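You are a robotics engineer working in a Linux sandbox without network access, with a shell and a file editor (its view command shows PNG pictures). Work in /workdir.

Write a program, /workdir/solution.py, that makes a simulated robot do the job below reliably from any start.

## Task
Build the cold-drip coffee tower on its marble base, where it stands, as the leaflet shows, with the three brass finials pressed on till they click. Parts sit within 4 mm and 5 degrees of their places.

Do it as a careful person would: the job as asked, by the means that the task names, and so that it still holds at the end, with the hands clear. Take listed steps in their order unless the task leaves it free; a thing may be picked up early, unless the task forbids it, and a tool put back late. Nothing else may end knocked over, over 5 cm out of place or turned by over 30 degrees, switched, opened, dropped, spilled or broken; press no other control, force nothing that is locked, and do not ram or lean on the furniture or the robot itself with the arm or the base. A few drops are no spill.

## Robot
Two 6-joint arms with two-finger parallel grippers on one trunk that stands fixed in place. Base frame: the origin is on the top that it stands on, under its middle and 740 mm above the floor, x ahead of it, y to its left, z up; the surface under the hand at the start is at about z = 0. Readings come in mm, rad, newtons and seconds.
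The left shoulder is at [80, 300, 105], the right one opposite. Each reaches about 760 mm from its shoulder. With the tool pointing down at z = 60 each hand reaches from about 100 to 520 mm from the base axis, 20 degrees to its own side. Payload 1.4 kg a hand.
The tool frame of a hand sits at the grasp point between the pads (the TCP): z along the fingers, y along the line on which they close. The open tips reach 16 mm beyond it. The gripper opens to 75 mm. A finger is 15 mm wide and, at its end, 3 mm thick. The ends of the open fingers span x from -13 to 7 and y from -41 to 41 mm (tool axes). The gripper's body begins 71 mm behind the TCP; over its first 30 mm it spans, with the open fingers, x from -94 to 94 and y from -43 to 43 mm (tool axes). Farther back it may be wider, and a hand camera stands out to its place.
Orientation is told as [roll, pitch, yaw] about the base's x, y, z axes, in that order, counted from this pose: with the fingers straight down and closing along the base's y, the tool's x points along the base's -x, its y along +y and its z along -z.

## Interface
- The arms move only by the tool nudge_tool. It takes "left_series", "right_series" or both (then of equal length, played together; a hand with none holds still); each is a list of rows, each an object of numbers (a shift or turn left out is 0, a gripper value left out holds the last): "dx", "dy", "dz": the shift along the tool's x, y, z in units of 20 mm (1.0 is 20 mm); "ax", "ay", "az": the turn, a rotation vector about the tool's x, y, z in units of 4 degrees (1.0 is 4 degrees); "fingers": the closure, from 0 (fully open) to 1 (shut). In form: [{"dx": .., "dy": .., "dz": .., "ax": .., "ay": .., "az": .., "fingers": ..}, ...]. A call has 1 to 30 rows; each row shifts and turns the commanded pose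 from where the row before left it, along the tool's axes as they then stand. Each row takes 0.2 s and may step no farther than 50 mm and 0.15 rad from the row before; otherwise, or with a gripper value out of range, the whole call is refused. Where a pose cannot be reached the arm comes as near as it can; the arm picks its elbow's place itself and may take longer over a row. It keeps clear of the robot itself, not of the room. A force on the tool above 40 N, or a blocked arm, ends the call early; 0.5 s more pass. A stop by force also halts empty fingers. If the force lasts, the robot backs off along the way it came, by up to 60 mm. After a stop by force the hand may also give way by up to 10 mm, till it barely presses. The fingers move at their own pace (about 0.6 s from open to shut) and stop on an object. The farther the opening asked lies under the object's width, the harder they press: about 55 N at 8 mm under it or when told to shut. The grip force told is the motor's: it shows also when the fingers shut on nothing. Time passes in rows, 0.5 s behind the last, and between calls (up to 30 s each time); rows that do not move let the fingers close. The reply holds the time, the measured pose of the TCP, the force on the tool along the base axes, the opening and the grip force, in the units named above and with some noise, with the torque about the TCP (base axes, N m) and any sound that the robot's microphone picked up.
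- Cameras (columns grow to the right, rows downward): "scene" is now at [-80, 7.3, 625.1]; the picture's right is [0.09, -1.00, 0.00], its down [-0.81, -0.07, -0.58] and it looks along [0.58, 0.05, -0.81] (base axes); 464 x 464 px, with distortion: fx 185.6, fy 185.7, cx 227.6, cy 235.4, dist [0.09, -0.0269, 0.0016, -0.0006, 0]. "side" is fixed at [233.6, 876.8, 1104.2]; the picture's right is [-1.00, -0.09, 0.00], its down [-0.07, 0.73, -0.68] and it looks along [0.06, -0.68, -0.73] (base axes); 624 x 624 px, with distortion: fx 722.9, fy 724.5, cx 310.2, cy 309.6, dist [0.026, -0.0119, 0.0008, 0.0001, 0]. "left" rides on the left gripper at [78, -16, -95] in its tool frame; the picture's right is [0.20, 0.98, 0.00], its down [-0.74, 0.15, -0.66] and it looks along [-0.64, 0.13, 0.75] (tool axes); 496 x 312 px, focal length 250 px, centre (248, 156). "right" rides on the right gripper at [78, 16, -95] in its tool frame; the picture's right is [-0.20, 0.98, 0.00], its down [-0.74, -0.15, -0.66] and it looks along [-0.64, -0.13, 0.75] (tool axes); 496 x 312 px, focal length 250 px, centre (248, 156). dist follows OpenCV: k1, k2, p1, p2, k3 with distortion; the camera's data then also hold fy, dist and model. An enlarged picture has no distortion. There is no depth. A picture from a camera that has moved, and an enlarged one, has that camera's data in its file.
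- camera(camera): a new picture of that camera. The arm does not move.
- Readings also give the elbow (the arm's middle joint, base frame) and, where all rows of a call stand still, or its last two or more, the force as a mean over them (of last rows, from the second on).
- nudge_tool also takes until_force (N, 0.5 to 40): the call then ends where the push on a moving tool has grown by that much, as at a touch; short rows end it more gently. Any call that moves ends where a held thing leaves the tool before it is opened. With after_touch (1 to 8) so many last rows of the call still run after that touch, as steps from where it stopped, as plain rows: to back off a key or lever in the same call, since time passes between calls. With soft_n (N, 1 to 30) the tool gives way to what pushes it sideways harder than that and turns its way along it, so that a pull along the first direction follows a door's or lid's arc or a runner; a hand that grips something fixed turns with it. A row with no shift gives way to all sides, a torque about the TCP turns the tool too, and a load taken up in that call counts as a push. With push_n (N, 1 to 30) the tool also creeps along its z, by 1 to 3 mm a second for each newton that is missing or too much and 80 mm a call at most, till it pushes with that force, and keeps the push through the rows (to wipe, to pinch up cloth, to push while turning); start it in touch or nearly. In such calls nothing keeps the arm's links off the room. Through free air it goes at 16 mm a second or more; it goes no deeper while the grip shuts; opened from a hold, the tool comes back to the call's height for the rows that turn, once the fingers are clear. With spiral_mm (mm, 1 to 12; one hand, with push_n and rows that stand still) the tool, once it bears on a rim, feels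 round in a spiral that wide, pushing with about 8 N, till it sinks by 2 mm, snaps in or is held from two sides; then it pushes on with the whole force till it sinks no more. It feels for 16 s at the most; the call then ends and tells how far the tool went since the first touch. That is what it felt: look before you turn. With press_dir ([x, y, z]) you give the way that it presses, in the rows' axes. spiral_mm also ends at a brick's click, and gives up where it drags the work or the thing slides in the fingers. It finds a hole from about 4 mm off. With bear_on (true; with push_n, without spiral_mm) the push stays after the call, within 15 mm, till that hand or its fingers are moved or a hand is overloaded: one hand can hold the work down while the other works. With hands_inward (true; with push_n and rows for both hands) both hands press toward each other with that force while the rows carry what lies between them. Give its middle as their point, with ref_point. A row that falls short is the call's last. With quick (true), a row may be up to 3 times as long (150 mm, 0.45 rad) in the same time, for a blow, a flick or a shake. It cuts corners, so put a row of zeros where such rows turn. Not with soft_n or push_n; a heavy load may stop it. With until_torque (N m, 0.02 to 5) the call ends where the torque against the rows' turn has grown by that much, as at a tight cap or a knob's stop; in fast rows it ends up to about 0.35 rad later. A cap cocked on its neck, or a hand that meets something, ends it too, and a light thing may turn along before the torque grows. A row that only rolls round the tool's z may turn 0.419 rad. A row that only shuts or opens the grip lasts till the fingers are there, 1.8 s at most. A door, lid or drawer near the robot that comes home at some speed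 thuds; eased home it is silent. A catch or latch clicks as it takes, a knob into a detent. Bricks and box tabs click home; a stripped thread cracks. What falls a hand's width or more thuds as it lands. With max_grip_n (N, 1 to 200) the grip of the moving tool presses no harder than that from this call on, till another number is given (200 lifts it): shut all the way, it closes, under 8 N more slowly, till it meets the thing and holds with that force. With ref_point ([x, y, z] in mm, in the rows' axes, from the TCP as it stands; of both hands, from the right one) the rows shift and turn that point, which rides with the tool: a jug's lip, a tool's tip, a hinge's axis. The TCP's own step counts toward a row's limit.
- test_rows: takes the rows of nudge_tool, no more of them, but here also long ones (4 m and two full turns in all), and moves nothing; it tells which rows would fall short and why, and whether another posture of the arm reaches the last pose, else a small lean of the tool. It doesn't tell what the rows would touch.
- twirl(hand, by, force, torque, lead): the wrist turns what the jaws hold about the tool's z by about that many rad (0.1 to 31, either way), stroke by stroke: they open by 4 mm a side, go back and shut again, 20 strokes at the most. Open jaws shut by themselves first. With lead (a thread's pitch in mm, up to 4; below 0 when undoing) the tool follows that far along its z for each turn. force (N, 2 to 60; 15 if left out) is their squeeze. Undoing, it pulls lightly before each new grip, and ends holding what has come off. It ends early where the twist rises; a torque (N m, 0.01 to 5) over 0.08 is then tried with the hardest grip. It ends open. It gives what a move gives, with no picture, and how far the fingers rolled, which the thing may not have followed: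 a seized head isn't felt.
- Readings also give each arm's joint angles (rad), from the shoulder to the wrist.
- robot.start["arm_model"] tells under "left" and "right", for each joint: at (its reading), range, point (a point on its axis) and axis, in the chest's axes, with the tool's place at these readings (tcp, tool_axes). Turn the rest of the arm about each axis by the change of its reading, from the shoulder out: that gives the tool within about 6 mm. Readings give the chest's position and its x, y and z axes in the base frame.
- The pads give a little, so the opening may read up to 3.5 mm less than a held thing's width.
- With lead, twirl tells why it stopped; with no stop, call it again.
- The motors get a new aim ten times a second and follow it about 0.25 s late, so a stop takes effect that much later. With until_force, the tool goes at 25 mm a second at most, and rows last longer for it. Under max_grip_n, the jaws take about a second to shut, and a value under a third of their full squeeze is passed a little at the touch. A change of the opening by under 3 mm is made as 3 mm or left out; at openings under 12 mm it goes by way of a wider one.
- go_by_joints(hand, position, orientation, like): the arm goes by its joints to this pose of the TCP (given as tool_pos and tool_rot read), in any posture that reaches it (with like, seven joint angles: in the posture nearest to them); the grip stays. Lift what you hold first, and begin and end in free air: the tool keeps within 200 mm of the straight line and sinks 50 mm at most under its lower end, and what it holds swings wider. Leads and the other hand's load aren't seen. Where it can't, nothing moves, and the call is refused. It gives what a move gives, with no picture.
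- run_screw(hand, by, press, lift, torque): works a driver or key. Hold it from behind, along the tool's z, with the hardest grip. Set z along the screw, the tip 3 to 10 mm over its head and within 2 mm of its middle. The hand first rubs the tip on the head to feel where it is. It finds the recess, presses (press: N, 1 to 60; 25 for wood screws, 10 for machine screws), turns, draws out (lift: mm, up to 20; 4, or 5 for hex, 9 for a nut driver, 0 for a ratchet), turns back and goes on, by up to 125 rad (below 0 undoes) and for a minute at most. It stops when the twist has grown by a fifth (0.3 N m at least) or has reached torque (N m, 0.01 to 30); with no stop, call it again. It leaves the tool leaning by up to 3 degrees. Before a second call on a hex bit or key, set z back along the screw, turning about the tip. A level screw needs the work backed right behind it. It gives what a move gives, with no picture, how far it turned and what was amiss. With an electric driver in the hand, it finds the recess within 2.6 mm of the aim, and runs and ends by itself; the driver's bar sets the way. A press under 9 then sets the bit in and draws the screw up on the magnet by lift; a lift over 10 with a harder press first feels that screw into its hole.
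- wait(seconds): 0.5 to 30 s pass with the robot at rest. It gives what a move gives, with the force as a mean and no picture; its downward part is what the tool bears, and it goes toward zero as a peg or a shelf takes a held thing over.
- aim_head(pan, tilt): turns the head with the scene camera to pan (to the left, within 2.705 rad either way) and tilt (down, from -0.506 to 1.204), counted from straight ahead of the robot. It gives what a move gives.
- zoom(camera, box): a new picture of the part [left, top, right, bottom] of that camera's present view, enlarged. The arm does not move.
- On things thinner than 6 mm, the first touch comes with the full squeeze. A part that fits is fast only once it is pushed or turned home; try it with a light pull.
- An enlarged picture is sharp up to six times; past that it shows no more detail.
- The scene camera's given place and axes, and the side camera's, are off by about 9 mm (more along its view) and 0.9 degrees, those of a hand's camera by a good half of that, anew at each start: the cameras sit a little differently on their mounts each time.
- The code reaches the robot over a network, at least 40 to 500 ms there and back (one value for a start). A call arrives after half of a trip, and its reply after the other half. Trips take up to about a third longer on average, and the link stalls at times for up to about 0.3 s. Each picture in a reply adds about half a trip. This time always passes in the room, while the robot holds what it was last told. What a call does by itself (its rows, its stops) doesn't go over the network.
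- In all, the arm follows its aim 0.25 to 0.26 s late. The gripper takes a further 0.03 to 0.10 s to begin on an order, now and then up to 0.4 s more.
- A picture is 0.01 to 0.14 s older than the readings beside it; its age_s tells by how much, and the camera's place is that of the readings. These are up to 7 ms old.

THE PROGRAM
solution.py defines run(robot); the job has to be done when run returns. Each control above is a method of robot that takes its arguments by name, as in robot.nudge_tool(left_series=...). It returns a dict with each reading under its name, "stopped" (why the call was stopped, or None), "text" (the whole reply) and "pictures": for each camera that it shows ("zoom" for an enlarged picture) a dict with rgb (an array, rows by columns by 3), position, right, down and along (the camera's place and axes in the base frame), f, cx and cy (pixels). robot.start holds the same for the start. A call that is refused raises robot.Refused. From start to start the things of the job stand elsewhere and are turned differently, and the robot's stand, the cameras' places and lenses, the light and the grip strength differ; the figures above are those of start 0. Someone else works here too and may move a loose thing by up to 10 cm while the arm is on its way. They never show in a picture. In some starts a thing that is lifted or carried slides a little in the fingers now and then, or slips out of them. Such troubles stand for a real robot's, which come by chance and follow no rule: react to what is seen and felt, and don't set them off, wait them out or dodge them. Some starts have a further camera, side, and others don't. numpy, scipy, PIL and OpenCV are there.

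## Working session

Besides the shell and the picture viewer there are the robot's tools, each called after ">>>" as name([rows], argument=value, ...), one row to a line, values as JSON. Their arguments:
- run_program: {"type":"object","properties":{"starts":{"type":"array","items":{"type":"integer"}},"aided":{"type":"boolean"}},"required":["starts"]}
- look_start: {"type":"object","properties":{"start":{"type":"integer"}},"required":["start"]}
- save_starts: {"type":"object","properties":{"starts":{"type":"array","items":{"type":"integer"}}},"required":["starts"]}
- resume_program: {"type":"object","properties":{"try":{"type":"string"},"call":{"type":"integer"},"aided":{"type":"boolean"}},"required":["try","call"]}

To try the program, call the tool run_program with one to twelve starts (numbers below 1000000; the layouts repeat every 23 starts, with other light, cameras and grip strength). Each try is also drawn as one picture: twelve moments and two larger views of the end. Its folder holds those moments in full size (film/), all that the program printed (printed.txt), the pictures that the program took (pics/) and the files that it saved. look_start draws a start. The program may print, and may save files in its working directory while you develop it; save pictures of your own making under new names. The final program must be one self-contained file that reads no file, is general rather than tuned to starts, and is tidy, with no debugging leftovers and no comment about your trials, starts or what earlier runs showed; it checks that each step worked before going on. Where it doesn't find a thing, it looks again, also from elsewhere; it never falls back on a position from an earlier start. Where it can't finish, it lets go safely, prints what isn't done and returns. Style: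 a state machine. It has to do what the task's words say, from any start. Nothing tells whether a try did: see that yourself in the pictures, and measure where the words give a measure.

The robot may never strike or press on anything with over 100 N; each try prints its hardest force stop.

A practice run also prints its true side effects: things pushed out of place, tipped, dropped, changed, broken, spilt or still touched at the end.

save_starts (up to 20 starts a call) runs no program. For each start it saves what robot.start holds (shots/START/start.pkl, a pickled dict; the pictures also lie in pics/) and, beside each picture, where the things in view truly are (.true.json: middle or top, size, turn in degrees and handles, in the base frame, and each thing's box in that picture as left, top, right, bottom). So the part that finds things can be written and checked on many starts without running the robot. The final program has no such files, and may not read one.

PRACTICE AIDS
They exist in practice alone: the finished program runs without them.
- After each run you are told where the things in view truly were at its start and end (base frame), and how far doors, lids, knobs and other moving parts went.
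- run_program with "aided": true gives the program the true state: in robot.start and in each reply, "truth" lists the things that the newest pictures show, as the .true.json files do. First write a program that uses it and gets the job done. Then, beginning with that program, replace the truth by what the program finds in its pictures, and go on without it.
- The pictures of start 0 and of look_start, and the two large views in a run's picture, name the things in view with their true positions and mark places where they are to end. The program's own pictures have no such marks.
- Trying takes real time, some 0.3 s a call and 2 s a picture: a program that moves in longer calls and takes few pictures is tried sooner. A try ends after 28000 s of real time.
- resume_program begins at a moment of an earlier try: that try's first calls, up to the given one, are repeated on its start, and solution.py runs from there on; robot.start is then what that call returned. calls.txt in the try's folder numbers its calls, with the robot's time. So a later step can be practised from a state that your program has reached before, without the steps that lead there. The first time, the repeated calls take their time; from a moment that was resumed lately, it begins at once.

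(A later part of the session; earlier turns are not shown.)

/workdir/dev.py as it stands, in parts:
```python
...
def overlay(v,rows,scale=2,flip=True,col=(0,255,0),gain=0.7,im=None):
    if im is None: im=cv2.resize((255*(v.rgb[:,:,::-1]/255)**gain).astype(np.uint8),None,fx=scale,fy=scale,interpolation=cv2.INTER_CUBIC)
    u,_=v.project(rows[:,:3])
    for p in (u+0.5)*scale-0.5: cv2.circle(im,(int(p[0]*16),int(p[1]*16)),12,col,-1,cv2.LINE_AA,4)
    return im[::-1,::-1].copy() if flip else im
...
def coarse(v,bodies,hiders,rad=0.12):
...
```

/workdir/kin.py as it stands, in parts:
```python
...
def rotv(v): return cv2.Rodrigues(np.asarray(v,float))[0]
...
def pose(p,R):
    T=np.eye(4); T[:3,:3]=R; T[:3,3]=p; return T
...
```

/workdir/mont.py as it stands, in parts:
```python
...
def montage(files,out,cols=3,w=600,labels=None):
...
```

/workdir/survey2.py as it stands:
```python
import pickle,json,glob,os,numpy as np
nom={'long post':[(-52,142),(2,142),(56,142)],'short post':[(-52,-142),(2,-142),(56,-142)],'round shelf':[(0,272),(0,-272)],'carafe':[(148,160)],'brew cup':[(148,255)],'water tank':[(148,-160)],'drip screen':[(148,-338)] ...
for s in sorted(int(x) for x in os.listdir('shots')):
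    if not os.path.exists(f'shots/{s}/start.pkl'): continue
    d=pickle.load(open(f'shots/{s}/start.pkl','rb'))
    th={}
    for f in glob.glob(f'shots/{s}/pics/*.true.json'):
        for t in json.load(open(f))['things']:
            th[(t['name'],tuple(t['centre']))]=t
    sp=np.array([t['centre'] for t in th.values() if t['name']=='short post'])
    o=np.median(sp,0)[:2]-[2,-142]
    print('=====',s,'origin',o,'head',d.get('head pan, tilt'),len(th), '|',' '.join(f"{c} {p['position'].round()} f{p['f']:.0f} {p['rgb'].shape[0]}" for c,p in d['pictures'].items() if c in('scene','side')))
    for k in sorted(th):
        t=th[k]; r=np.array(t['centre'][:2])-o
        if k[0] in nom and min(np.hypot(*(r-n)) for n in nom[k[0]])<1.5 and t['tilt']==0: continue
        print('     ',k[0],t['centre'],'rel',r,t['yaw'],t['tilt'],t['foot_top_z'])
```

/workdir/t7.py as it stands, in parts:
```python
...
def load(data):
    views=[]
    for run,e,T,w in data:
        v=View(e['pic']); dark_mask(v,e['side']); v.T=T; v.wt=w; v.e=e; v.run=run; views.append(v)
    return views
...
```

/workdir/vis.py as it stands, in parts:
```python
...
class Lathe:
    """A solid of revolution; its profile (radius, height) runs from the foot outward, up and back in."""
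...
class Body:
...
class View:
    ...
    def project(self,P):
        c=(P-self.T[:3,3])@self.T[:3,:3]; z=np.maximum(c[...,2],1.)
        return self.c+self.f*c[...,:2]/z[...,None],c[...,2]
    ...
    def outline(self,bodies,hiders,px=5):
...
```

```bash
cd /workdir && cat t6.py t11.py t14.py t16.py mont.py && ls start0/pics runs pics | head -60
```

```text
from ba import *
p=dict(bx=420,by=0,byaw=0,br=81,bh=16,bc=1,ri=37,ro=41,rh=4,pR=62,pr=4.5,ph=12,pc=1.5,r=9,fr=9,fh=11,hl=141,hs=126,sl=119,ss=104,tr=4.5,tc=1.5,sr=75,si=23,sh=10,hr=5,hR=62,x0=280,x1=560,y0=-380,y1=380,bz=8)
def build(p):
    g=type('G',(),p)
    post=lambda h,s:[Lathe([(0,0),(g.fr-.7,0),(g.fr,.7),(g.fr,g.fh),(g.r,g.fh+.2),(g.r,s),(g.tr,s),(g.tr,h-g.tc),(g.tr-g.tc,h),(0,h)],marks=(3,),skip=(4,))]
    base=[Lathe([(0,0),(g.br,0),(g.br,g.bh-g.bc),(g.br-g.bc,g.bh),(0,g.bh)],marks=(2,)),Lathe([(g.ri,g.bh),(g.ro,g.bh),(g.ro,g.bh+g.rh),(g.ri,g.bh+g.rh),(g.ri,g.bh+.01)])]
    base+=[Lathe([(0,g.bh),(g.pr,g.bh),(g.pr,g.bh+g.ph-g.pc),(g.pr-g.pc,g.bh+g.ph),(0,g.bh+g.ph)],at=(g.pR*math.cos(a),g.pR*math.sin(a))) for a in (0,2.0944,4.18879)]
    shelf=[Lathe([(g.si,0),(g.sr,0),(g.sr,g.sh),(g.si,g.sh),(g.si,0.01)])]+[Lathe([(g.hr+1,g.sh),(g.hr,g.sh),(g.hr,g.sh-1)],at=(g.hR*math.cos(a),g.hR*math.sin(a)),solid=False) for a in (0,2.0944,4.18879)]
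    x,y=360,0; lo,sh=post(g.hl,g.sl),post(g.hs,g.ss)
    B=[Body('base',base,at(g.bx,g.by,g.bz,g.byaw/100))]+[Body('long',lo,at(x+d,y+142,8)) for d in (-52,2,56)]+[Body('short',sh,at(x+d,y-142,8)) for d in (-52,2,56)]
    return B+[Body('shelf',shelf,at(x,y+d,20)) for d in (272,-272)]+[Body('mat',[Wire([(g.x0,g.y0,8),(g.x0,g.y1,8),(g.x1,g.y1,8),(g.x1,g.y0,8),(g.x0,g.y0,8)])],at(0,0,0))]
if __name__=='__main__':
    views=[]; B=build(p)
    for run in ('007_start12','007_start2','007_start5'):
        st,L=pickle.load(open(f'runs/{run}/log.pkl','rb'))
        for e in L:
            if e['tag']!='calz': continue
            v=View(e['pic']); v.e=e; v.run=run; dark_mask(v,e['side']); coarse(v,B[:9],B,0.14); rows,w,r,H=fitcam(v,B[:9],B); v.w=w.mean()
            views.append(v)
    print(np.array([v.w for v in views]))
    good=[v for v in views if v.w>0.55]
    adjust(good[::2],lambda p:build(p)[:9],p,[k for k in p if k not in('hl','hs','bz','x0','x1','y0','y1')])
    pickle.dump((p,[(v.run,v.e,v.T,v.w) for v in views]),open('ba1.pkl','wb'))
    B=build(p); montage([overlay(v,v.outline(B,B)) for v in good[::2][1:40:20]],'v/a.png',2,992)
from dev import *
p,out=pickle.load(open('ba2.pkl','rb'))
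def grav(K,q):
    T,P,A=K.chain(q); wrist=T[:3,3]-44*T[:3,0]
    ms=[(1.2,(P[1]+P[2])/2,1),(0.9,(P[2]+P[3])/2,2),(0.45,P[3]*0.2+P[4]*0.8,3),(0.35,wrist-155*T[:3,2],4),(0.55,wrist-85*T[:3,2],5)]
    return T,P,A,np.array([sum(m*np.cross(c-P[j],[0,0,-9.81e-3])@A[j] for m,c,l in ms if l>=j) for j in range(6)])
def fit(run,side,model,show=False):
    st,_=pickle.load(open(f'runs/{run}/log.pkl','rb'))
    K=Kin(st,side); D=[o for o in out if o[0]==run and o[1]['side']==side and o[3]>0.75]
    As=[];ys=[];Ws=[]
    for _,e,T,w,read,H in D:
        Tt,P,A,tau=grav(K,e['q']); c=T[:3,3]
        Jq=np.vstack([np.cross(A,c-P).T,A.T]); R=T[:3,:3]; X=np.zeros((6,6)); X[:3,:3]=R; X[3:,3:]=R
        cols=[Jq,X]; pri=[0.06]*6+[5]*3+[0.01]*3
        if 'k' in model: cols.append((Jq*tau)[:,1:5]); pri+=[0.03]*4
        if 'g' in model: cols.append(Jq*(e['q']-[0,0,1.5,0,1.57,0])); pri+=[0.03]*6
        if 'm' in model: cols.append(np.vstack([motion(c[None],P[0])[0],np.eye(6)[3:]])); pri+=[5]*3+[0.02]*3
        if 'l' in model: cols.append(np.array([np.r_[unit(P[i+1]-P[i]),0,0,0] for i in (1,2,3)]).T); pri+=[5]*3
        if 'f' in model: cols.append(np.r_[np.array([430,0,20])-c,0,0,0][:,None]); pri+=[0.03]
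        As.append(np.hstack(cols)); ys.append(between(read,T)); Ws.append(np.linalg.inv(np.linalg.inv(H)*2+np.diag([0.3**2]*3+[0.001**2]*3)))
    pri=np.array(pri); wt=np.ones(len(As))
    for it in range(5):
        Hh=np.diag(pri**-2.)+sum(w*a.T@W@a for a,W,w in zip(As,Ws,wt)); x=np.linalg.solve(Hh,sum(w*a.T@W@y for a,W,y,w in zip(As,Ws,ys,wt)))
        res=np.array([y-a@x for a,y in zip(As,ys)]); chi=np.array([r@W@r for r,W in zip(res,Ws)]); wt=1/(1+chi/30)
    if show:
        print(np.where(pri<1,np.degrees(x),x).round(2))
        if show>1:
          for o,r,y in zip(D,res,ys): print(o[1]['q'].round(2),r[:3].round(1),np.degrees(r[3:]).round(2),y[:3].round(1))
    return np.mean(np.minimum(chi,100))
if __name__=='__main__':
  for model in ('b','k','g','m','l','f','kg','km','kf','gm','kgm','kgml'):
    print(model,np.array([fit(r,s,model) for r in ('007_start12','007_start2','007_start5') for s in('left','right')]).round(1))
  fit('007_start2','left','k',2)
from dev import *
import glob
def X0(side):
    s=1 if side=='left' else -1
    R=np.array([[.203*s,.9792,0],[-.7386,.1532*s,-.6565],[-.6428,.1332*s,.7543]]).T; U,_,V=np.linalg.svd(R); return pose([78,-16*s,-95],U@V)
p=dict(t0=3,y1=8,z1=-12,y2=29,z2=-57,xt=-7,ys=3.5,xs=-50,zs=-33,y0=0,x2=7)
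def wires(p,gap):
    g=type('G',(),p); out=[]
    for s in (1,-1):
        W=np.array([(g.x2,g.y2,g.z2),(7,g.y1,g.z1),(7,g.t0,16),(7,g.y0,16),(g.xt,g.y0,16),(g.xs,g.ys,g.zs)],float); W[:,1]=s*(W[:,1]+gap/2); out.append(W)
    return out
def sample(p,gap):
    P=[];T=[]
    for W in wires(p,gap):
        for i,m in enumerate((8,10,3,3,12)):
            s=(np.arange(m)+.5)/m; P.append(W[i]+s[:,None]*(W[i+1]-W[i])); T.append(np.tile(unit(W[i+1]-W[i]),(m,1)))
    return np.c_[np.vstack(P),np.vstack(T)]
groups=[]
for s in (2,5,12):
    st,L=pickle.load(open(f'runs/007_start{s}/log.pkl','rb'))
    for side in('left','right'):
        vs=[]
        for e in L:
            if e['side']==side and e['tag'][:6]=='finger' and e['gap']>40:
                v=View(e['pic']); v.gap=e['gap']; vs.append(v)
        groups.append([side,vs,X0(side),s])
# coarse
for g in groups:
    v=g[1][0]; v.T=g[2]; rows=sample(p,v.gap); maps=v.edge_maps(1.5); u,n,z=v.normals(rows); F=v.flow(rows[:,:3]); a=np.arange(-14,14.1,0.8)
    D=np.array([[x,y,zz] for x in a for y in a for zz in a[::3]])@v.T[:3,:3].T
    sc=lookup(maps,n[None],u[None]-np.einsum('nij,kj->kni',F,D)).sum(1); g[2]=twist(g[2],np.r_[D[sc.argmax()],0,0,0])
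free=list(p)
for s in (3,2,2,1.5,1,1,1):
    n_=len(free)+6*len(groups); data=[]
    for gi,(side,vs,X,_) in enumerate(groups):
        for v in vs:
            v.T=X; rows=sample(p,v.gap); ok=v.inside(*v.project(rows[:,:3])); u,n,z=v.normals(rows); nf=np.einsum('ni,nij->nj',n,v.flow(rows[:,:3])); k=v.f/250
            J=np.zeros((len(rows),n_)); J[:,:len(free)]=np.stack([np.sum(nf*(sample({**p,f:p[f]+.01},v.gap)-rows)[:,:3],1)/.01 for f in free],1)
            J[:,len(free)+6*gi:len(free)+6*gi+6]=-np.einsum('nj,njk->nk',nf,motion(rows[:,:3],X[:3,3])); off,st=v.peaks(u,n,int(3*s*k+1)); data.append((J[ok],off[ok],st[ok],s*k))
    pri=np.r_[np.full(len(free),5.),np.tile([4,4,4,.007,.007,.007],len(groups))]; x0=np.r_[np.zeros(len(free)),np.concatenate([between(g[2],X0(g[0])) for g in groups])]; x=np.zeros(n_)
    for it in range(4):
        H=np.diag(pri**-2.); b=H@x0
        for J,off,st,sg in data:
            m,w=match(off,st,J@x,sg); H=H+J.T@(J*w[:,None]); b=b+J.T@(w*m)
        x=np.linalg.solve(H,b)
    for i,f in enumerate(free): p[f]+=x[i]
    for gi,g in enumerate(groups): g[2]=twist(g[2],x[len(free)+6*gi:][:6])
print({k:round(v,2) for k,v in p.items()})
for g in groups:
    d=between(X0(g[0]),g[2]); print(g[3],g[0],d[:3]@X0(g[0])[:3,:3],np.degrees(d[3:])@X0(g[0])[:3,:3])
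ims=[]
for g in groups[:2]:
    v=g[1][1]; v.T=g[2]; ims.append(overlay(v,sample(p,v.gap),flip=False))
montage(ims,'v/a.png',2,800)
from dev import *
V=pickle.load(open('close2.pkl','rb'))
def vw(i):
    v=View(V[i][1]['pic']); v.T=V[i][2]; return v
def best(foot,h,n=1):
    s=[]
    for i in range(len(V)):
        v=vw(i); u,z=v.project(np.array([foot,np.array(foot)+[0,0,h]],float))
        if v.inside(u,z,8).all(): s.append((v.f/z.mean(),i))
    return [i for _,i in sorted(s)[::-1][:n]]
ims=[];lab=[]
for n,foot,h,w,k in(('car',(508,160,8),92,50,0),('cup',(508,255,8),96,50,0),('tank',(508,-160,8),114,50,0),('filt',(501,368,8),48,35,0),('scr',(508,-338,8),22,35,0),('lid',(546,-244,8),33,35,0)):
    i=best(foot,h)[0]; ims.append(rectify(vw(i),foot,(0,0,1),w,*((-20,125) if w>40 else (-25,65)),ppm=6)); lab.append(f'{n} {i}')
i=23+8
for i in best((206,136,0),22,2):
    a=np.array([math.cos(math.radians(-160)),math.sin(math.radians(-160)),0.1]); 
ims2=[]
montage(ims[:3],'v/a1.png',3,600,lab[:3]); montage(ims[3:],'v/a2.png',3,600,lab[3:])
cv2.imwrite('v/a.png',np.vstack([cv2.imread('v/a1.png'),cv2.imread('v/a2.png')]))
import sys,cv2,numpy as np
def montage(files,out,cols=3,w=600,labels=None):
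    ims=[]
    for i,f in enumerate(files):
        im=cv2.imread(f) if isinstance(f,str) else f
        s=w/im.shape[1]; im=cv2.resize(im,None,fx=s,fy=s,interpolation=cv2.INTER_CUBIC if s>1 else cv2.INTER_AREA)
        lab=labels[i] if labels else (f[-32:] if isinstance(f,str) else str(i))
        cv2.putText(im,lab,(4,14),0,0.45,(0,255,255),1)
        ims.append(im)
    h=max(i.shape[0] for i in ims)
    rows=(len(ims)+cols-1)//cols
    M=np.zeros((rows*h,cols*w,3),np.uint8)
    for k,im in enumerate(ims):
        M[k//cols*h:k//cols*h+im.shape[0],k%cols*w:k%cols*w+im.shape[1]]=im[:, :w]
    cv2.imwrite(out,M)
if __name__=='__main__':
    montage(sys.argv[4:],sys.argv[1],int(sys.argv[2]),int(sys.argv[3]))
pics:

runs:
002_start1
004_start2
005_start2
006_start2
007_start12
007_start2
007_start5
008_start2

start0/pics:
000_left.json
000_left.png
000_right.json
000_right.png
000_scene.json
000_scene.png
000_side.json
000_side.png
```

View /workdir/start0/pics/000_side.png

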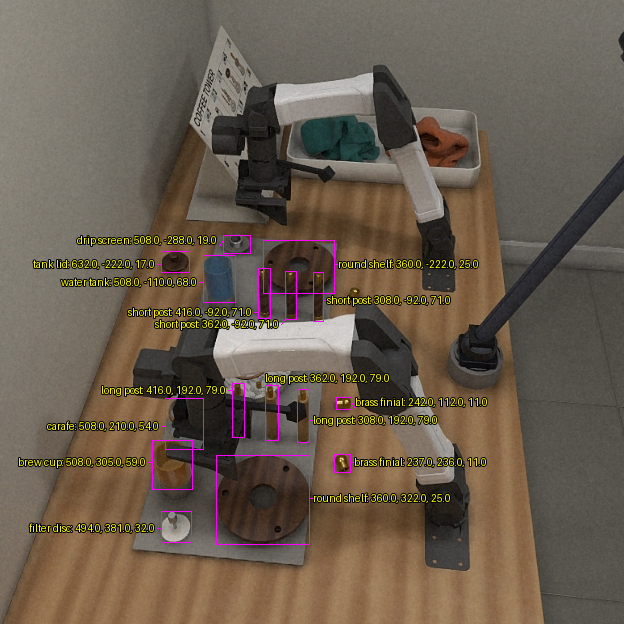

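```bash
cd /workdir && python3 -c "
from dev import *
V=pickle.load(open('close2.pkl','rb'))
ims=[(255*(V[i][1]['pic']['rgb'][::-1,::-1,::-1]/255)**0.7).astype(np.uint8) for i in (5,29,31,33,35,39,41,21,51,53,19,17,37,7,9,11)]
montage(ims,'v/a.png',4,496,[str(i) for i in (5,29,31,33,35,39,41,21,51,53,19,17,37,7,9,11)])
print(len(V))
"; python3 survey2.py | head -60
```

```text
54
===== 0 origin [360.  50.] head [0.091, 0.948] 16 | scene [-80.   7. 625.] f186 464 side [ 234.  877. 1104.] f723 624
      brass finial [237.0, 236.0, 11.0] rel [-123.  186.] 116.0 84 [-1.0, 23.0]
      brass finial [242.0, 112.0, 11.0] rel [-118.   62.] 6.0 84 [-1.0, 23.0]
      filter disc [494.0, 381.0, 32.0] rel [134. 331.] -47.0 0 [8.0, 56.0]
      tank lid [632.0, -222.0, 17.0] rel [ 272. -272.] 76.0 0 [0.0, 33.0]
===== 1 origin [360. -50.] head None 16 | scene [ 434.  390. 1045.] f351 464 side [-300.  541.  472.] f590 624
      brass finial [226.0, 83.0, 11.0] rel [-134.  133.] -128.0 84 [-1.0, 23.0]
      brass finial [252.0, -66.0, 11.0] rel [-108.  -16.] 20.0 84 [-1.0, 23.0]
      carafe [501.0, 97.0, 54.0] rel [141. 147.] -80.0 0 [8.0, 100.0]
      filter disc [513.0, 329.0, 30.0] rel [153. 379.] 81.0 23 [-2.0, 63.0]
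      tank lid [636.0, -363.0, 17.0] rel [ 276. -313.] 141.0 0 [0.0, 33.0]
===== 2 origin [360.   0.] head None 16 | scene [ 431.  466. 1013.] f359 464 side [-265. -993.  535.] f471 624
      brass finial [206.0, 136.0, 11.0] rel [-154.  136.] -160.0 84 [-1.0, 23.0]
      brass finial [231.0, 50.0, 11.0] rel [-129.   50.] -172.0 84 [-1.0, 23.0]
      filter disc [501.0, 368.0, 32.0] rel [141. 368.] -177.0 0 [8.0, 56.0]
      tank lid [546.0, -244.0, 25.0] rel [ 186. -244.] 28.0 0 [8.0, 41.0]
===== 3 origin [360.   0.] head None 16 | scene [ 391. 1302. 1159.] f620 464 side [ -49. -208. 1148.] f488 624
      brass finial [236.0, 131.0, 11.0] rel [-124.  131.] -71.0 84 [-1.0, 23.0]
      brass finial [242.0, 67.0, 11.0] rel [-118.   67.] 179.0 84 [-1.0, 23.0]
      brew cup [504.0, 334.0, 53.0] rel [144. 334.] 17.0 0 [8.0, 98.0]
      carafe [486.0, 168.0, 54.0] rel [126. 168.] -180.0 0 [8.0, 100.0]
      drip screen [486.0, -333.0, 19.0] rel [ 126. -333.] -85.0 0 [8.0, 30.0]
      filter disc [572.0, 52.0, 29.0] rel [212.  52.] -91.0 15 [-1.0, 58.0]
      tank lid [532.0, -243.0, 25.0] rel [ 172. -243.] 109.0 0 [8.0, 41.0]
===== 4 origin [310. 100.] head None 16 | scene [-126. 1046. 1543.] f620 464 side [ -38. -704.  980.] f516 624
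      brass finial [183.0, 115.0, 11.0] rel [-127.   15.] -55.0 84 [-1.0, 23.0]
      brass finial [206.0, 270.0, 11.0] rel [-104.  170.] 10.0 84 [-1.0, 23.0]
      filter disc [480.0, 457.0, 32.0] rel [170. 357.] -29.0 0 [8.0, 56.0]
      long post [324.0, 234.0, 79.0] rel [ 14. 134.] -89.0 13 [7.0, 151.0]
      tank lid [480.0, -143.0, 25.0] rel [ 170. -243.] 24.0 0 [8.0, 41.0]
===== 5 origin [360.   0.] head None 16 | scene [ 370.  527. 1001.] f356 464 side [-968.  881.  911.] f834 624
      brass finial [241.0, 85.0, 11.0] rel [-119.   85.] 52.0 84 [-1.0, 23.0]
      brass finial [265.0, 3.0, 11.0] rel [-95.   3.] 169.0 84 [-6.0, 27.0]
      filter disc [568.0, 378.0, 29.0] rel [208. 378.] -139.0 16 [-2.0, 60.0]
      tank lid [535.0, -248.0, 25.0] rel [ 175. -248.] -159.0 0 [8.0, 41.0]
===== 6 origin [360.   0.] head None 16 | scene [ 497. 1197. 1328.] f620 464 side [ -32. -291. 1172.] f463 624
      brass finial [250.0, 24.0, 11.0] rel [-110.   24.] 39.0 84 [-1.0, 23.0]
      brass finial [301.0, 56.0, 21.0] rel [-59.  56.] 90.0 0 [8.0, 35.0]
      filter disc [504.0, 365.0, 32.0] rel [144. 365.] 6.0 0 [8.0, 56.0]
      round shelf [357.0, -273.0, 25.0] rel [  -3. -273.] -91.0 0 [20.0, 30.0]
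      tank lid [574.0, -236.0, 21.0] rel [ 214. -236.] 169.0 13 [-3.0, 45.0]
      water tank [479.0, -265.0, 36.0] rel [ 119. -265.] -16.0 90 [2.0, 70.0]
===== 7 origin [360.   0.] head None 16 | scene [ 417. 1316. 1168.] f620 464 side [  -3. -152. 1179.] f519 624
      brass finial [224.0, 183.0, 11.0] rel [-136.  183.] -13.0 84 [-1.0, 23.0]
      brass finial [239.0, 2.0, 11.0] rel [-121.    2.] -175.0 84 [-1.0, 23.0]
      brew cup [564.0, 65.0, 45.0] rel [204.  65.] 171.0 0 [0.0, 90.0]
      filter disc [552.0, 342.0, 32.0] rel [192. 342.] -60.0 0 [8.0, 56.0]
      tank lid [494.0, -253.0, 25.0] rel [ 134. -253.] 25.0 0 [8.0, 41.0]
===== 8 origin [360. -50.] head None 16 | scene [-283. -824.  796.] f338 464 side [582. 409. 982.] f538 624
      brass finial [187.0, 88.0, 11.0] rel [-173.  138.] 132.0 84 [-1.0, 23.0]
      brass finial [253.0, 69.0, 11.0] rel [-107.  119.] -165.0 84 [-1.0, 23.0]
      filter disc [488.0, 317.0, 32.0] rel [128. 367.] 42.0 0 [8.0, 56.0]
      tank lid [541.0, -303.0, 25.0] rel [ 181. -253.] 143.0 0 [8.0, 41.0]
===== 10 origin [360.   0.] head None 16 | scene [ 345.  494. 1011.] f358 464 side [-381.  565.  493.] f618 624
      brass finial [192.0, 167.0, 11.0] rel [-168.  167.] 60.0 84 [-1.0, 23.0]
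      brass finial [236.0, 12.0, 11.0] rel [-124.   12.] 68.0 84 [-1.0, 23.0]
      drip screen [538.0, -336.0, 19.0] rel [ 178. -336.] 93.0 0 [8.0, 30.0]
      filter disc [532.0, 368.0, 32.0] rel [172. 368.] -125.0 0 [8.0, 56.0]
      tank lid [508.0, -249.0, 25.0] rel [ 148. -249.] -90.0 0 [8.0, 41.0]
===== 11 origin [360.   0.] head None 16 | scene [ -64. -775.  915.] f354 464 side [532. 528. 914.] f524 624Exception ignored on flushing sys.stdout:
BrokenPipeError: [Errno 32] Broken pipe
```

View /workdir/v/a.png

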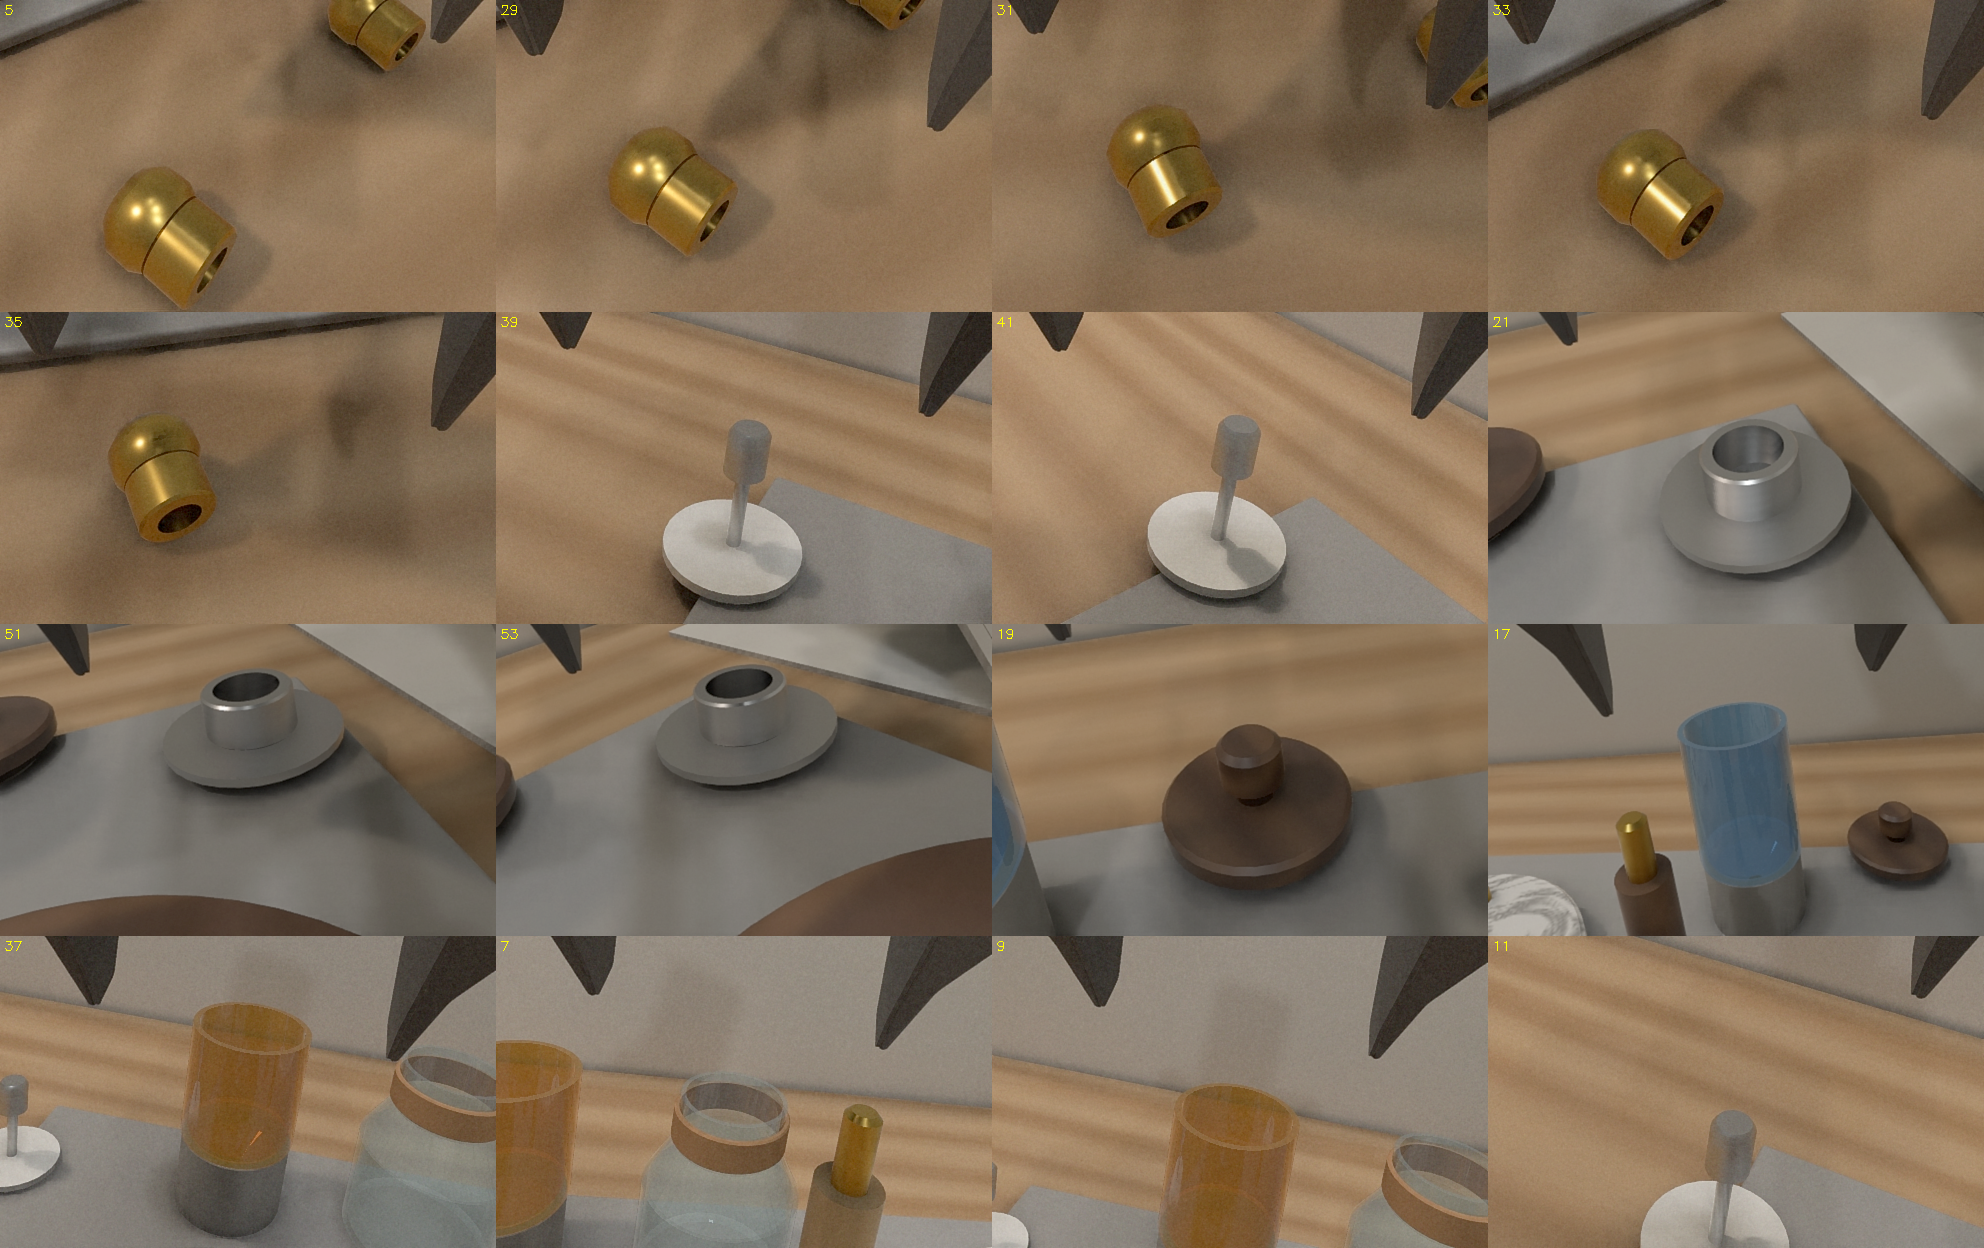

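```bash
cd /workdir && python3 survey2.py | tail -n +60 | sed 's/| scene.*//; s/rel \[[^]]*\]//'; ls shots; cat shots/6/pics/000_scene.true.json | head -c 1500
```

```text
===== 11 origin [360.   0.] head None 16 
      brass finial [230.0, 159.0, 11.0]  -72.0 84 [-1.0, 23.0]
      brass finial [234.0, -21.0, 11.0]  -87.0 84 [-1.0, 23.0]
      drip screen [518.0, -329.0, 19.0]  171.0 0 [8.0, 30.0]
      filter disc [483.0, 357.0, 32.0]  -6.0 0 [8.0, 56.0]
      tank lid [638.0, -249.0, 17.0]  84.0 0 [0.0, 33.0]
===== 12 origin [360.   0.] head None 16 
      brass finial [236.0, 44.0, 11.0]  -99.0 84 [-1.0, 23.0]
      brass finial [243.0, 95.0, 11.0]  133.0 84 [-1.0, 23.0]
      filter disc [538.0, 334.0, 32.0]  -123.0 0 [8.0, 56.0]
      tank lid [634.0, -235.0, 17.0]  174.0 0 [0.0, 33.0]
===== 13 origin [360.  50.] head None 16 
      brass finial [223.0, 226.0, 11.0]  -63.0 84 [-1.0, 23.0]
      brass finial [241.0, 167.0, 11.0]  -21.0 84 [-1.0, 23.0]
      filter disc [498.0, 412.0, 32.0]  72.0 0 [8.0, 56.0]
      tank lid [627.0, -211.0, 17.0]  12.0 0 [0.0, 33.0]
===== 14 origin [360.   0.] head None 16 
      brass finial [230.0, 219.0, 11.0]  -157.0 84 [-1.0, 23.0]
      brass finial [252.0, 62.0, 11.0]  -59.0 84 [-1.0, 23.0]
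      drip screen [499.0, -298.0, 19.0]  0.0 0 [8.0, 30.0]
      filter disc [508.0, 338.0, 32.0]  -90.0 0 [8.0, 56.0]
      tank lid [628.0, -233.0, 17.0]  -88.0 0 [0.0, 33.0]
===== 15 origin [360.  50.] head None 16 
      brass finial [231.0, 278.0, 11.0]  129.0 84 [-1.0, 23.0]
      brass finial [267.0, 165.0, 13.0]  135.0 180 [0.0, 27.0]
      carafe [512.0, 192.0, 54.0]  165.0 0 [8.0, 100.0]
      drip screen [489.0, -282.0, 19.0]  10.0 0 [8.0, 30.0]
      filter disc [530.0, 417.0, 32.0]  -163.0 0 [8.0, 56.0]
      tank lid [550.0, -195.0, 25.0]  -105.0 0 [8.0, 41.0]
===== 16 origin [360.   0.] head None 16 
      brass finial [241.0, 44.0, 11.0]  -4.0 84 [-1.0, 23.0]
      brass finial [242.0, 118.0, 11.0]  113.0 84 [-1.0, 23.0]
      filter disc [554.0, 328.0, 32.0]  -116.0 0 [8.0, 56.0]
      tank lid [550.0, -252.0, 25.0]  125.0 0 [8.0, 41.0]
===== 17 origin [360.   0.] head None 16 
      brass finial [240.0, 61.0, 11.0]  9.0 84 [-1.0, 23.0]
      brass finial [270.0, 140.0, 11.0]  162.0 84 [-4.0, 25.0]
      filter disc [489.0, 363.0, 32.0]  -155.0 0 [8.0, 56.0]
      tank lid [604.0, -275.0, 17.0]  81.0 0 [0.0, 33.0]
===== 18 origin [310. 100.] head None 16 
      brass finial [180.0, 208.0, 11.0]  -153.0 84 [-1.0, 23.0]
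      brass finial [185.0, 168.0, 11.0]  17.0 85 [-3.0, 25.0]
      drip screen [456.0, -182.0, 19.0]  -178.0 0 [8.0, 30.0]
      filter disc [472.0, 456.0, 32.0]  -124.0 0 [8.0, 56.0]
      long post [324.0, 234.0, 79.0]  -89.0 13 [7.0, 151.0]
      tank lid [580.0, -151.0, 17.0]  132.0 0 [0.0, 33.0]
===== 19 origin [360.   0.] head None 16 
      brass finial [224.0, 158.0, 11.0]  -40.0 84 [-1.0, 23.0]
      brass finial [227.0, 81.0, 11.0]  64.0 84 [-1.0, 23.0]
      filter disc [485.0, 379.0, 30.0]  81.0 23 [-2.0, 63.0]
      tank lid [538.0, -241.0, 25.0]  64.0 0 [8.0, 41.0]
===== 20 origin [360.   0.] head None 16 
      brass finial [192.0, 80.0, 11.0]  162.0 84 [-6.0, 27.0]
      brass finial [209.0, 143.0, 11.0]  96.0 84 [-1.0, 23.0]
      filter disc [534.0, 339.0, 32.0]  171.0 0 [8.0, 56.0]
      tank lid [575.0, -255.0, 21.0]  167.0 12 [-3.0, 44.0]
===== 21 origin [310. 100.] head [0.183, 0.852] 16 
      brass finial [200.0, 225.0, 11.0]  30.0 84 [-1.0, 23.0]
      brass finial [240.0, 124.0, 19.0]  -41.0 84 [4.0, 33.0]
      brew cup [511.0, 394.0, 45.0]  -155.0 0 [0.0, 90.0]
      filter disc [498.0, 486.0, 29.0]  -147.0 15 [-3.0, 60.0]
      long post [324.0, 234.0, 79.0]  -89.0 13 [7.0, 151.0]
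      tank lid [457.0, -149.0, 25.0]  -90.0 0 [8.0, 41.0]
===== 22 origin [360.  50.] head None 16 
      brass finial [205.0, 183.0, 11.0]  -178.0 84 [-1.0, 23.0]
      brass finial [251.0, 152.0, 11.0]  -70.0 84 [-1.0, 23.0]
      filter disc [540.0, 430.0, 30.0]  -83.0 21 [-2.0, 62.0]
      tank lid [508.0, -199.0, 25.0]  -90.0 0 [8.0, 41.0]
===== 23 origin [360.  50.] head None 16 
      brass finial [237.0, 236.0, 11.0]  116.0 84 [-1.0, 23.0]
      brass finial [242.0, 112.0, 11.0]  6.0 84 [-1.0, 23.0]
      filter disc [494.0, 381.0, 32.0]  -47.0 0 [8.0, 56.0]
      tank lid [632.0, -222.0, 17.0]  76.0 0 [0.0, 33.0]
===== 24 origin [360. -50.] head None 16 
      brass finial [226.0, 83.0, 11.0]  -128.0 84 [-1.0, 23.0]
      brass finial [252.0, -66.0, 11.0]  20.0 84 [-1.0, 23.0]
      carafe [501.0, 97.0, 54.0]  -80.0 0 [8.0, 100.0]
      filter disc [513.0, 329.0, 30.0]  81.0 23 [-2.0, 63.0]
      tank lid [636.0, -363.0, 17.0]  141.0 0 [0.0, 33.0]
===== 32 origin [310. 100.] head [0.279, 1.04] 16 
      brass finial [139.0, 282.0, 11.0]  -65.0 84 [-1.0, 23.0]
      brass finial [192.0, 231.0, 11.0]  38.0 84 [-1.0, 23.0]
      drip screen [571.0, -182.0, 11.0]  -23.0 0 [0.0, 22.0]
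      filter disc [459.0, 479.0, 30.0]  -96.0 22 [-2.0, 62.0]
      long post [253.0, 230.0, 79.0]  -91.0 11 [7.0, 151.0]
      long post [324.0, 234.0, 79.0]  -89.0 13 [7.0, 151.0]
      tank lid [461.0, -229.0, 25.0]  -9.0 0 [8.0, 41.0]
0
1
10
11
12
13
14
15
16
17
18
19
2
20
21
22
23
24
3
32
4
5
6
7
8
{"time_s": 0.0, "things": [{"name": "long post", "centre": [308.0, 142.0, 79.0], "size": [19.0, 19.0, 141.0], "yaw": -90.0, "tilt": 0, "foot_top_z": [8.0, 149.0], "box": [228, 268, 236, 306]}, {"name": "short post", "centre": [308.0, -142.0, 71.0], "size": [19.0, 19.0, 126.0], "yaw": -90.0, "tilt": 0, "foot_top_z": [8.0, 134.0], "box": [215, 201, 221, 235]}, {"name": "long post", "centre": [362.0, 142.0, 79.0], "size": [19.0, 19.0, 141.0], "yaw": -90.0, "tilt": 0, "foot_top_z": [8.0, 149.0], "box": [208, 274, 215, 309]}, {"name": "short post", "centre": [362.0, -142.0, 71.0], "size": [19.0, 19.0, 126.0], "yaw": -90.0, "tilt": 0, "foot_top_z": [8.0, 134.0], "box": [197, 203, 203, 236]}, {"name": "long post", "centre": [416.0, 142.0, 79.0], "size": [19.0, 19.0, 141.0], "yaw": -90.0, "tilt": 0, "foot_top_z": [8.0, 149.0]}, {"name": "short post", "centre": [416.0, -142.0, 71.0], "size": [19.0, 19.0, 126.0], "yaw": -90.0, "tilt": 0, "foot_top_z": [8.0, 134.0], "box": [178, 204, 186, 238]}, {"name": "round shelf", "centre": [360.0, 272.0, 25.0], "size": [152.0, 150.0, 10.0], "yaw": -90.0, "tilt": 0, "foot_top_z": [20.0, 30.0], "box": [189, 316, 249, 368]}, {"name": "round shelf", "centre": [357.0, -273.0, 25.0], "size": [152.0, 150.0, 10.0], "yaw": -91.0, "tilt": 0, "foot_top_z": [20.0, 30.0], "box": [173, 186, 221, 219]}, {"name": "carafe", "centre": [508.0, 160.0, 54.0], "size": [72.0, 72.0, 92.0], "yaw": -90.0, "tilt": 0, "foot_top_z": [8.0, 100.0], "box": [144, 303, 163, 323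]},
```

```bash
cd /workdir
cat > t17.py <<'E'
from dev import *
V=pickle.load(open('close2.pkl','rb'))
def vw(i):
    v=View(V[i][1]['pic']); v.T=V[i][2]; return v
ims=[]
for i,c,yaw in ((5,(206,136,10),-160),(29,(206,136,10),-160),(31,(231,50,10),-172),(33,(206,136,10),-160),(35,(231,50,10),-172)):
    v=vw(i); print(i,v.T[:3,3],v.f,v.project(np.array([[206,136,10.],[231,50,10]]))[0])
import json
for t in json.load(open('shots/2/pics/000_scene.true.json'))['things']:
    if t['name'] not in('long post','short post'): print(t)
E
python3 t17.py; ls runs/006_start2 runs/004_start2 runs/005_start2 runs/002_start1
```

```text
5 [131.11  175.168 163.092] 688.5 [[323.562  78.889]
 [117.501 291.013]]
29 [129.66  169.701 160.69 ] 706.5 [[317.15  125.082]
 [109.737 332.025]]
31 [119.247 138.118 163.26 ] 703.7 [[320.011 144.778]
 [ 18.337 259.893]]
33 [144.918 112.294 149.483] 708.1 [[ 701.296 -301.198]
 [ 321.151  124.456]]
35 [123.064  73.877 148.776] 701.3 [[774.6   -42.7  ]
 [328.597 151.246]]
{'name': 'round shelf', 'centre': [360.0, 272.0, 25.0], 'size': [152.0, 150.0, 10.0], 'yaw': -90.0, 'tilt': 0, 'foot_top_z': [20.0, 30.0], 'box': [226, 325, 269, 383]}
{'name': 'round shelf', 'centre': [360.0, -272.0, 25.0], 'size': [152.0, 150.0, 10.0], 'yaw': -90.0, 'tilt': 0, 'foot_top_z': [20.0, 30.0], 'box': [169, 174, 214, 213]}
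{'name': 'carafe', 'centre': [508.0, 160.0, 54.0], 'size': [72.0, 72.0, 92.0], 'yaw': -90.0, 'tilt': 0, 'foot_top_z': [8.0, 100.0], 'box': [161, 310, 190, 341]}
{'name': 'brew cup', 'centre': [508.0, 255.0, 59.0], 'size': [57.0, 56.0, 90.0], 'yaw': -90.0, 'tilt': 0, 'foot_top_z': [14.0, 104.0], 'box': [177, 367, 190, 373]}
{'name': 'water tank', 'centre': [508.0, -160.0, 68.0], 'size': [57.0, 56.0, 109.0], 'yaw': -90.0, 'tilt': 0, 'foot_top_z': [13.0, 122.0], 'box': [139, 207, 163, 235]}
{'name': 'filter disc', 'centre': [501.0, 368.0, 32.0], 'size': [47.0, 47.0, 48.0], 'yaw': -177.0, 'tilt': 0, 'foot_top_z': [8.0, 56.0], 'box': [187, 398, 206, 420]}
{'name': 'drip screen', 'centre': [508.0, -338.0, 19.0], 'size': [59.0, 59.0, 22.0], 'yaw': -90.0, 'tilt': 0, 'foot_top_z': [8.0, 30.0], 'box': [137, 183, 155, 198]}
{'name': 'tank lid', 'centre': [546.0, -244.0, 25.0], 'size': [59.0, 59.0, 33.0], 'yaw': 28.0, 'tilt': 0, 'foot_top_z': [8.0, 41.0], 'box': [129, 206, 144, 223]}
{'name': 'brass finial', 'centre': [206.0, 136.0, 11.0], 'size': [22.0, 22.0, 26.0], 'yaw': -160.0, 'tilt': 84, 'foot_top_z': [-1.0, 23.0], 'box': [271, 286, 281, 296]}
{'name': 'brass finial', 'centre': [231.0, 50.0, 11.0], 'size': [22.0, 22.0, 26.0], 'yaw': -172.0, 'tilt': 84, 'foot_top_z': [-1.0, 23.0], 'box': [253, 263, 264, 272]}
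runs/002_start1:
pics

runs/004_start2:
calls.txt
film
film.png
pics
printed.txt
solution.py

runs/005_start2:
calls.txt
film
film.png
pics
printed.txt
solution.py

runs/006_start2:
calls.txt
film
film.png
log.pkl
pics
printed.txt
solution.py
```

```bash
cd /workdir && cat > t17.py <<'E'
from ba import *
V=pickle.load(open('close2.pkl','rb'))
def vw(i):
    v=View(V[i][1]['pic']); v.T=V[i][2]; return v
def lying(c,yaw,tilt,h):
    R=rotv([0,0,math.radians(yaw)])@rotv([0,math.radians(tilt),0]); return pose(np.array(c)-R[:,2]*h/2,R)
p=dict(ri=5.2,r=9,h=12,c=.6,r1=11,z1=17,r2=10.3,z2=20.5,r3=7,z3=24.5,H=26.4,y1=0,y2=0)
def fin(p):
    g=type('G',(),p)
    return [Lathe([(0,11),(g.ri,11),(g.ri,0),(g.r-g.c,0),(g.r,g.c),(g.r,g.h),(g.r1,g.z1),(g.r2,g.z2),(g.r3,g.z3),(0,g.H)],marks=(4,5))]
def build(p): return [Body('f',fin(p),lying((206,136,11),20+p['y1'],84,26)),Body('f',fin(p),lying((231,50,11),8+p['y2'],84,26))]
vs=[vw(i) for i in (5,29,31,33,35)]
for y in (0,):
  for v,k in zip(vs,(0,0,0,1,1)):
    B=build(p); coarse(v,B[k:k+1],B,0.02)
ims=[overlay(v,v.outline(B,B)) for v in vs]
montage(ims,'v/a.png',3,660)
E
python3 t17.py
```

```text
(no output)
```

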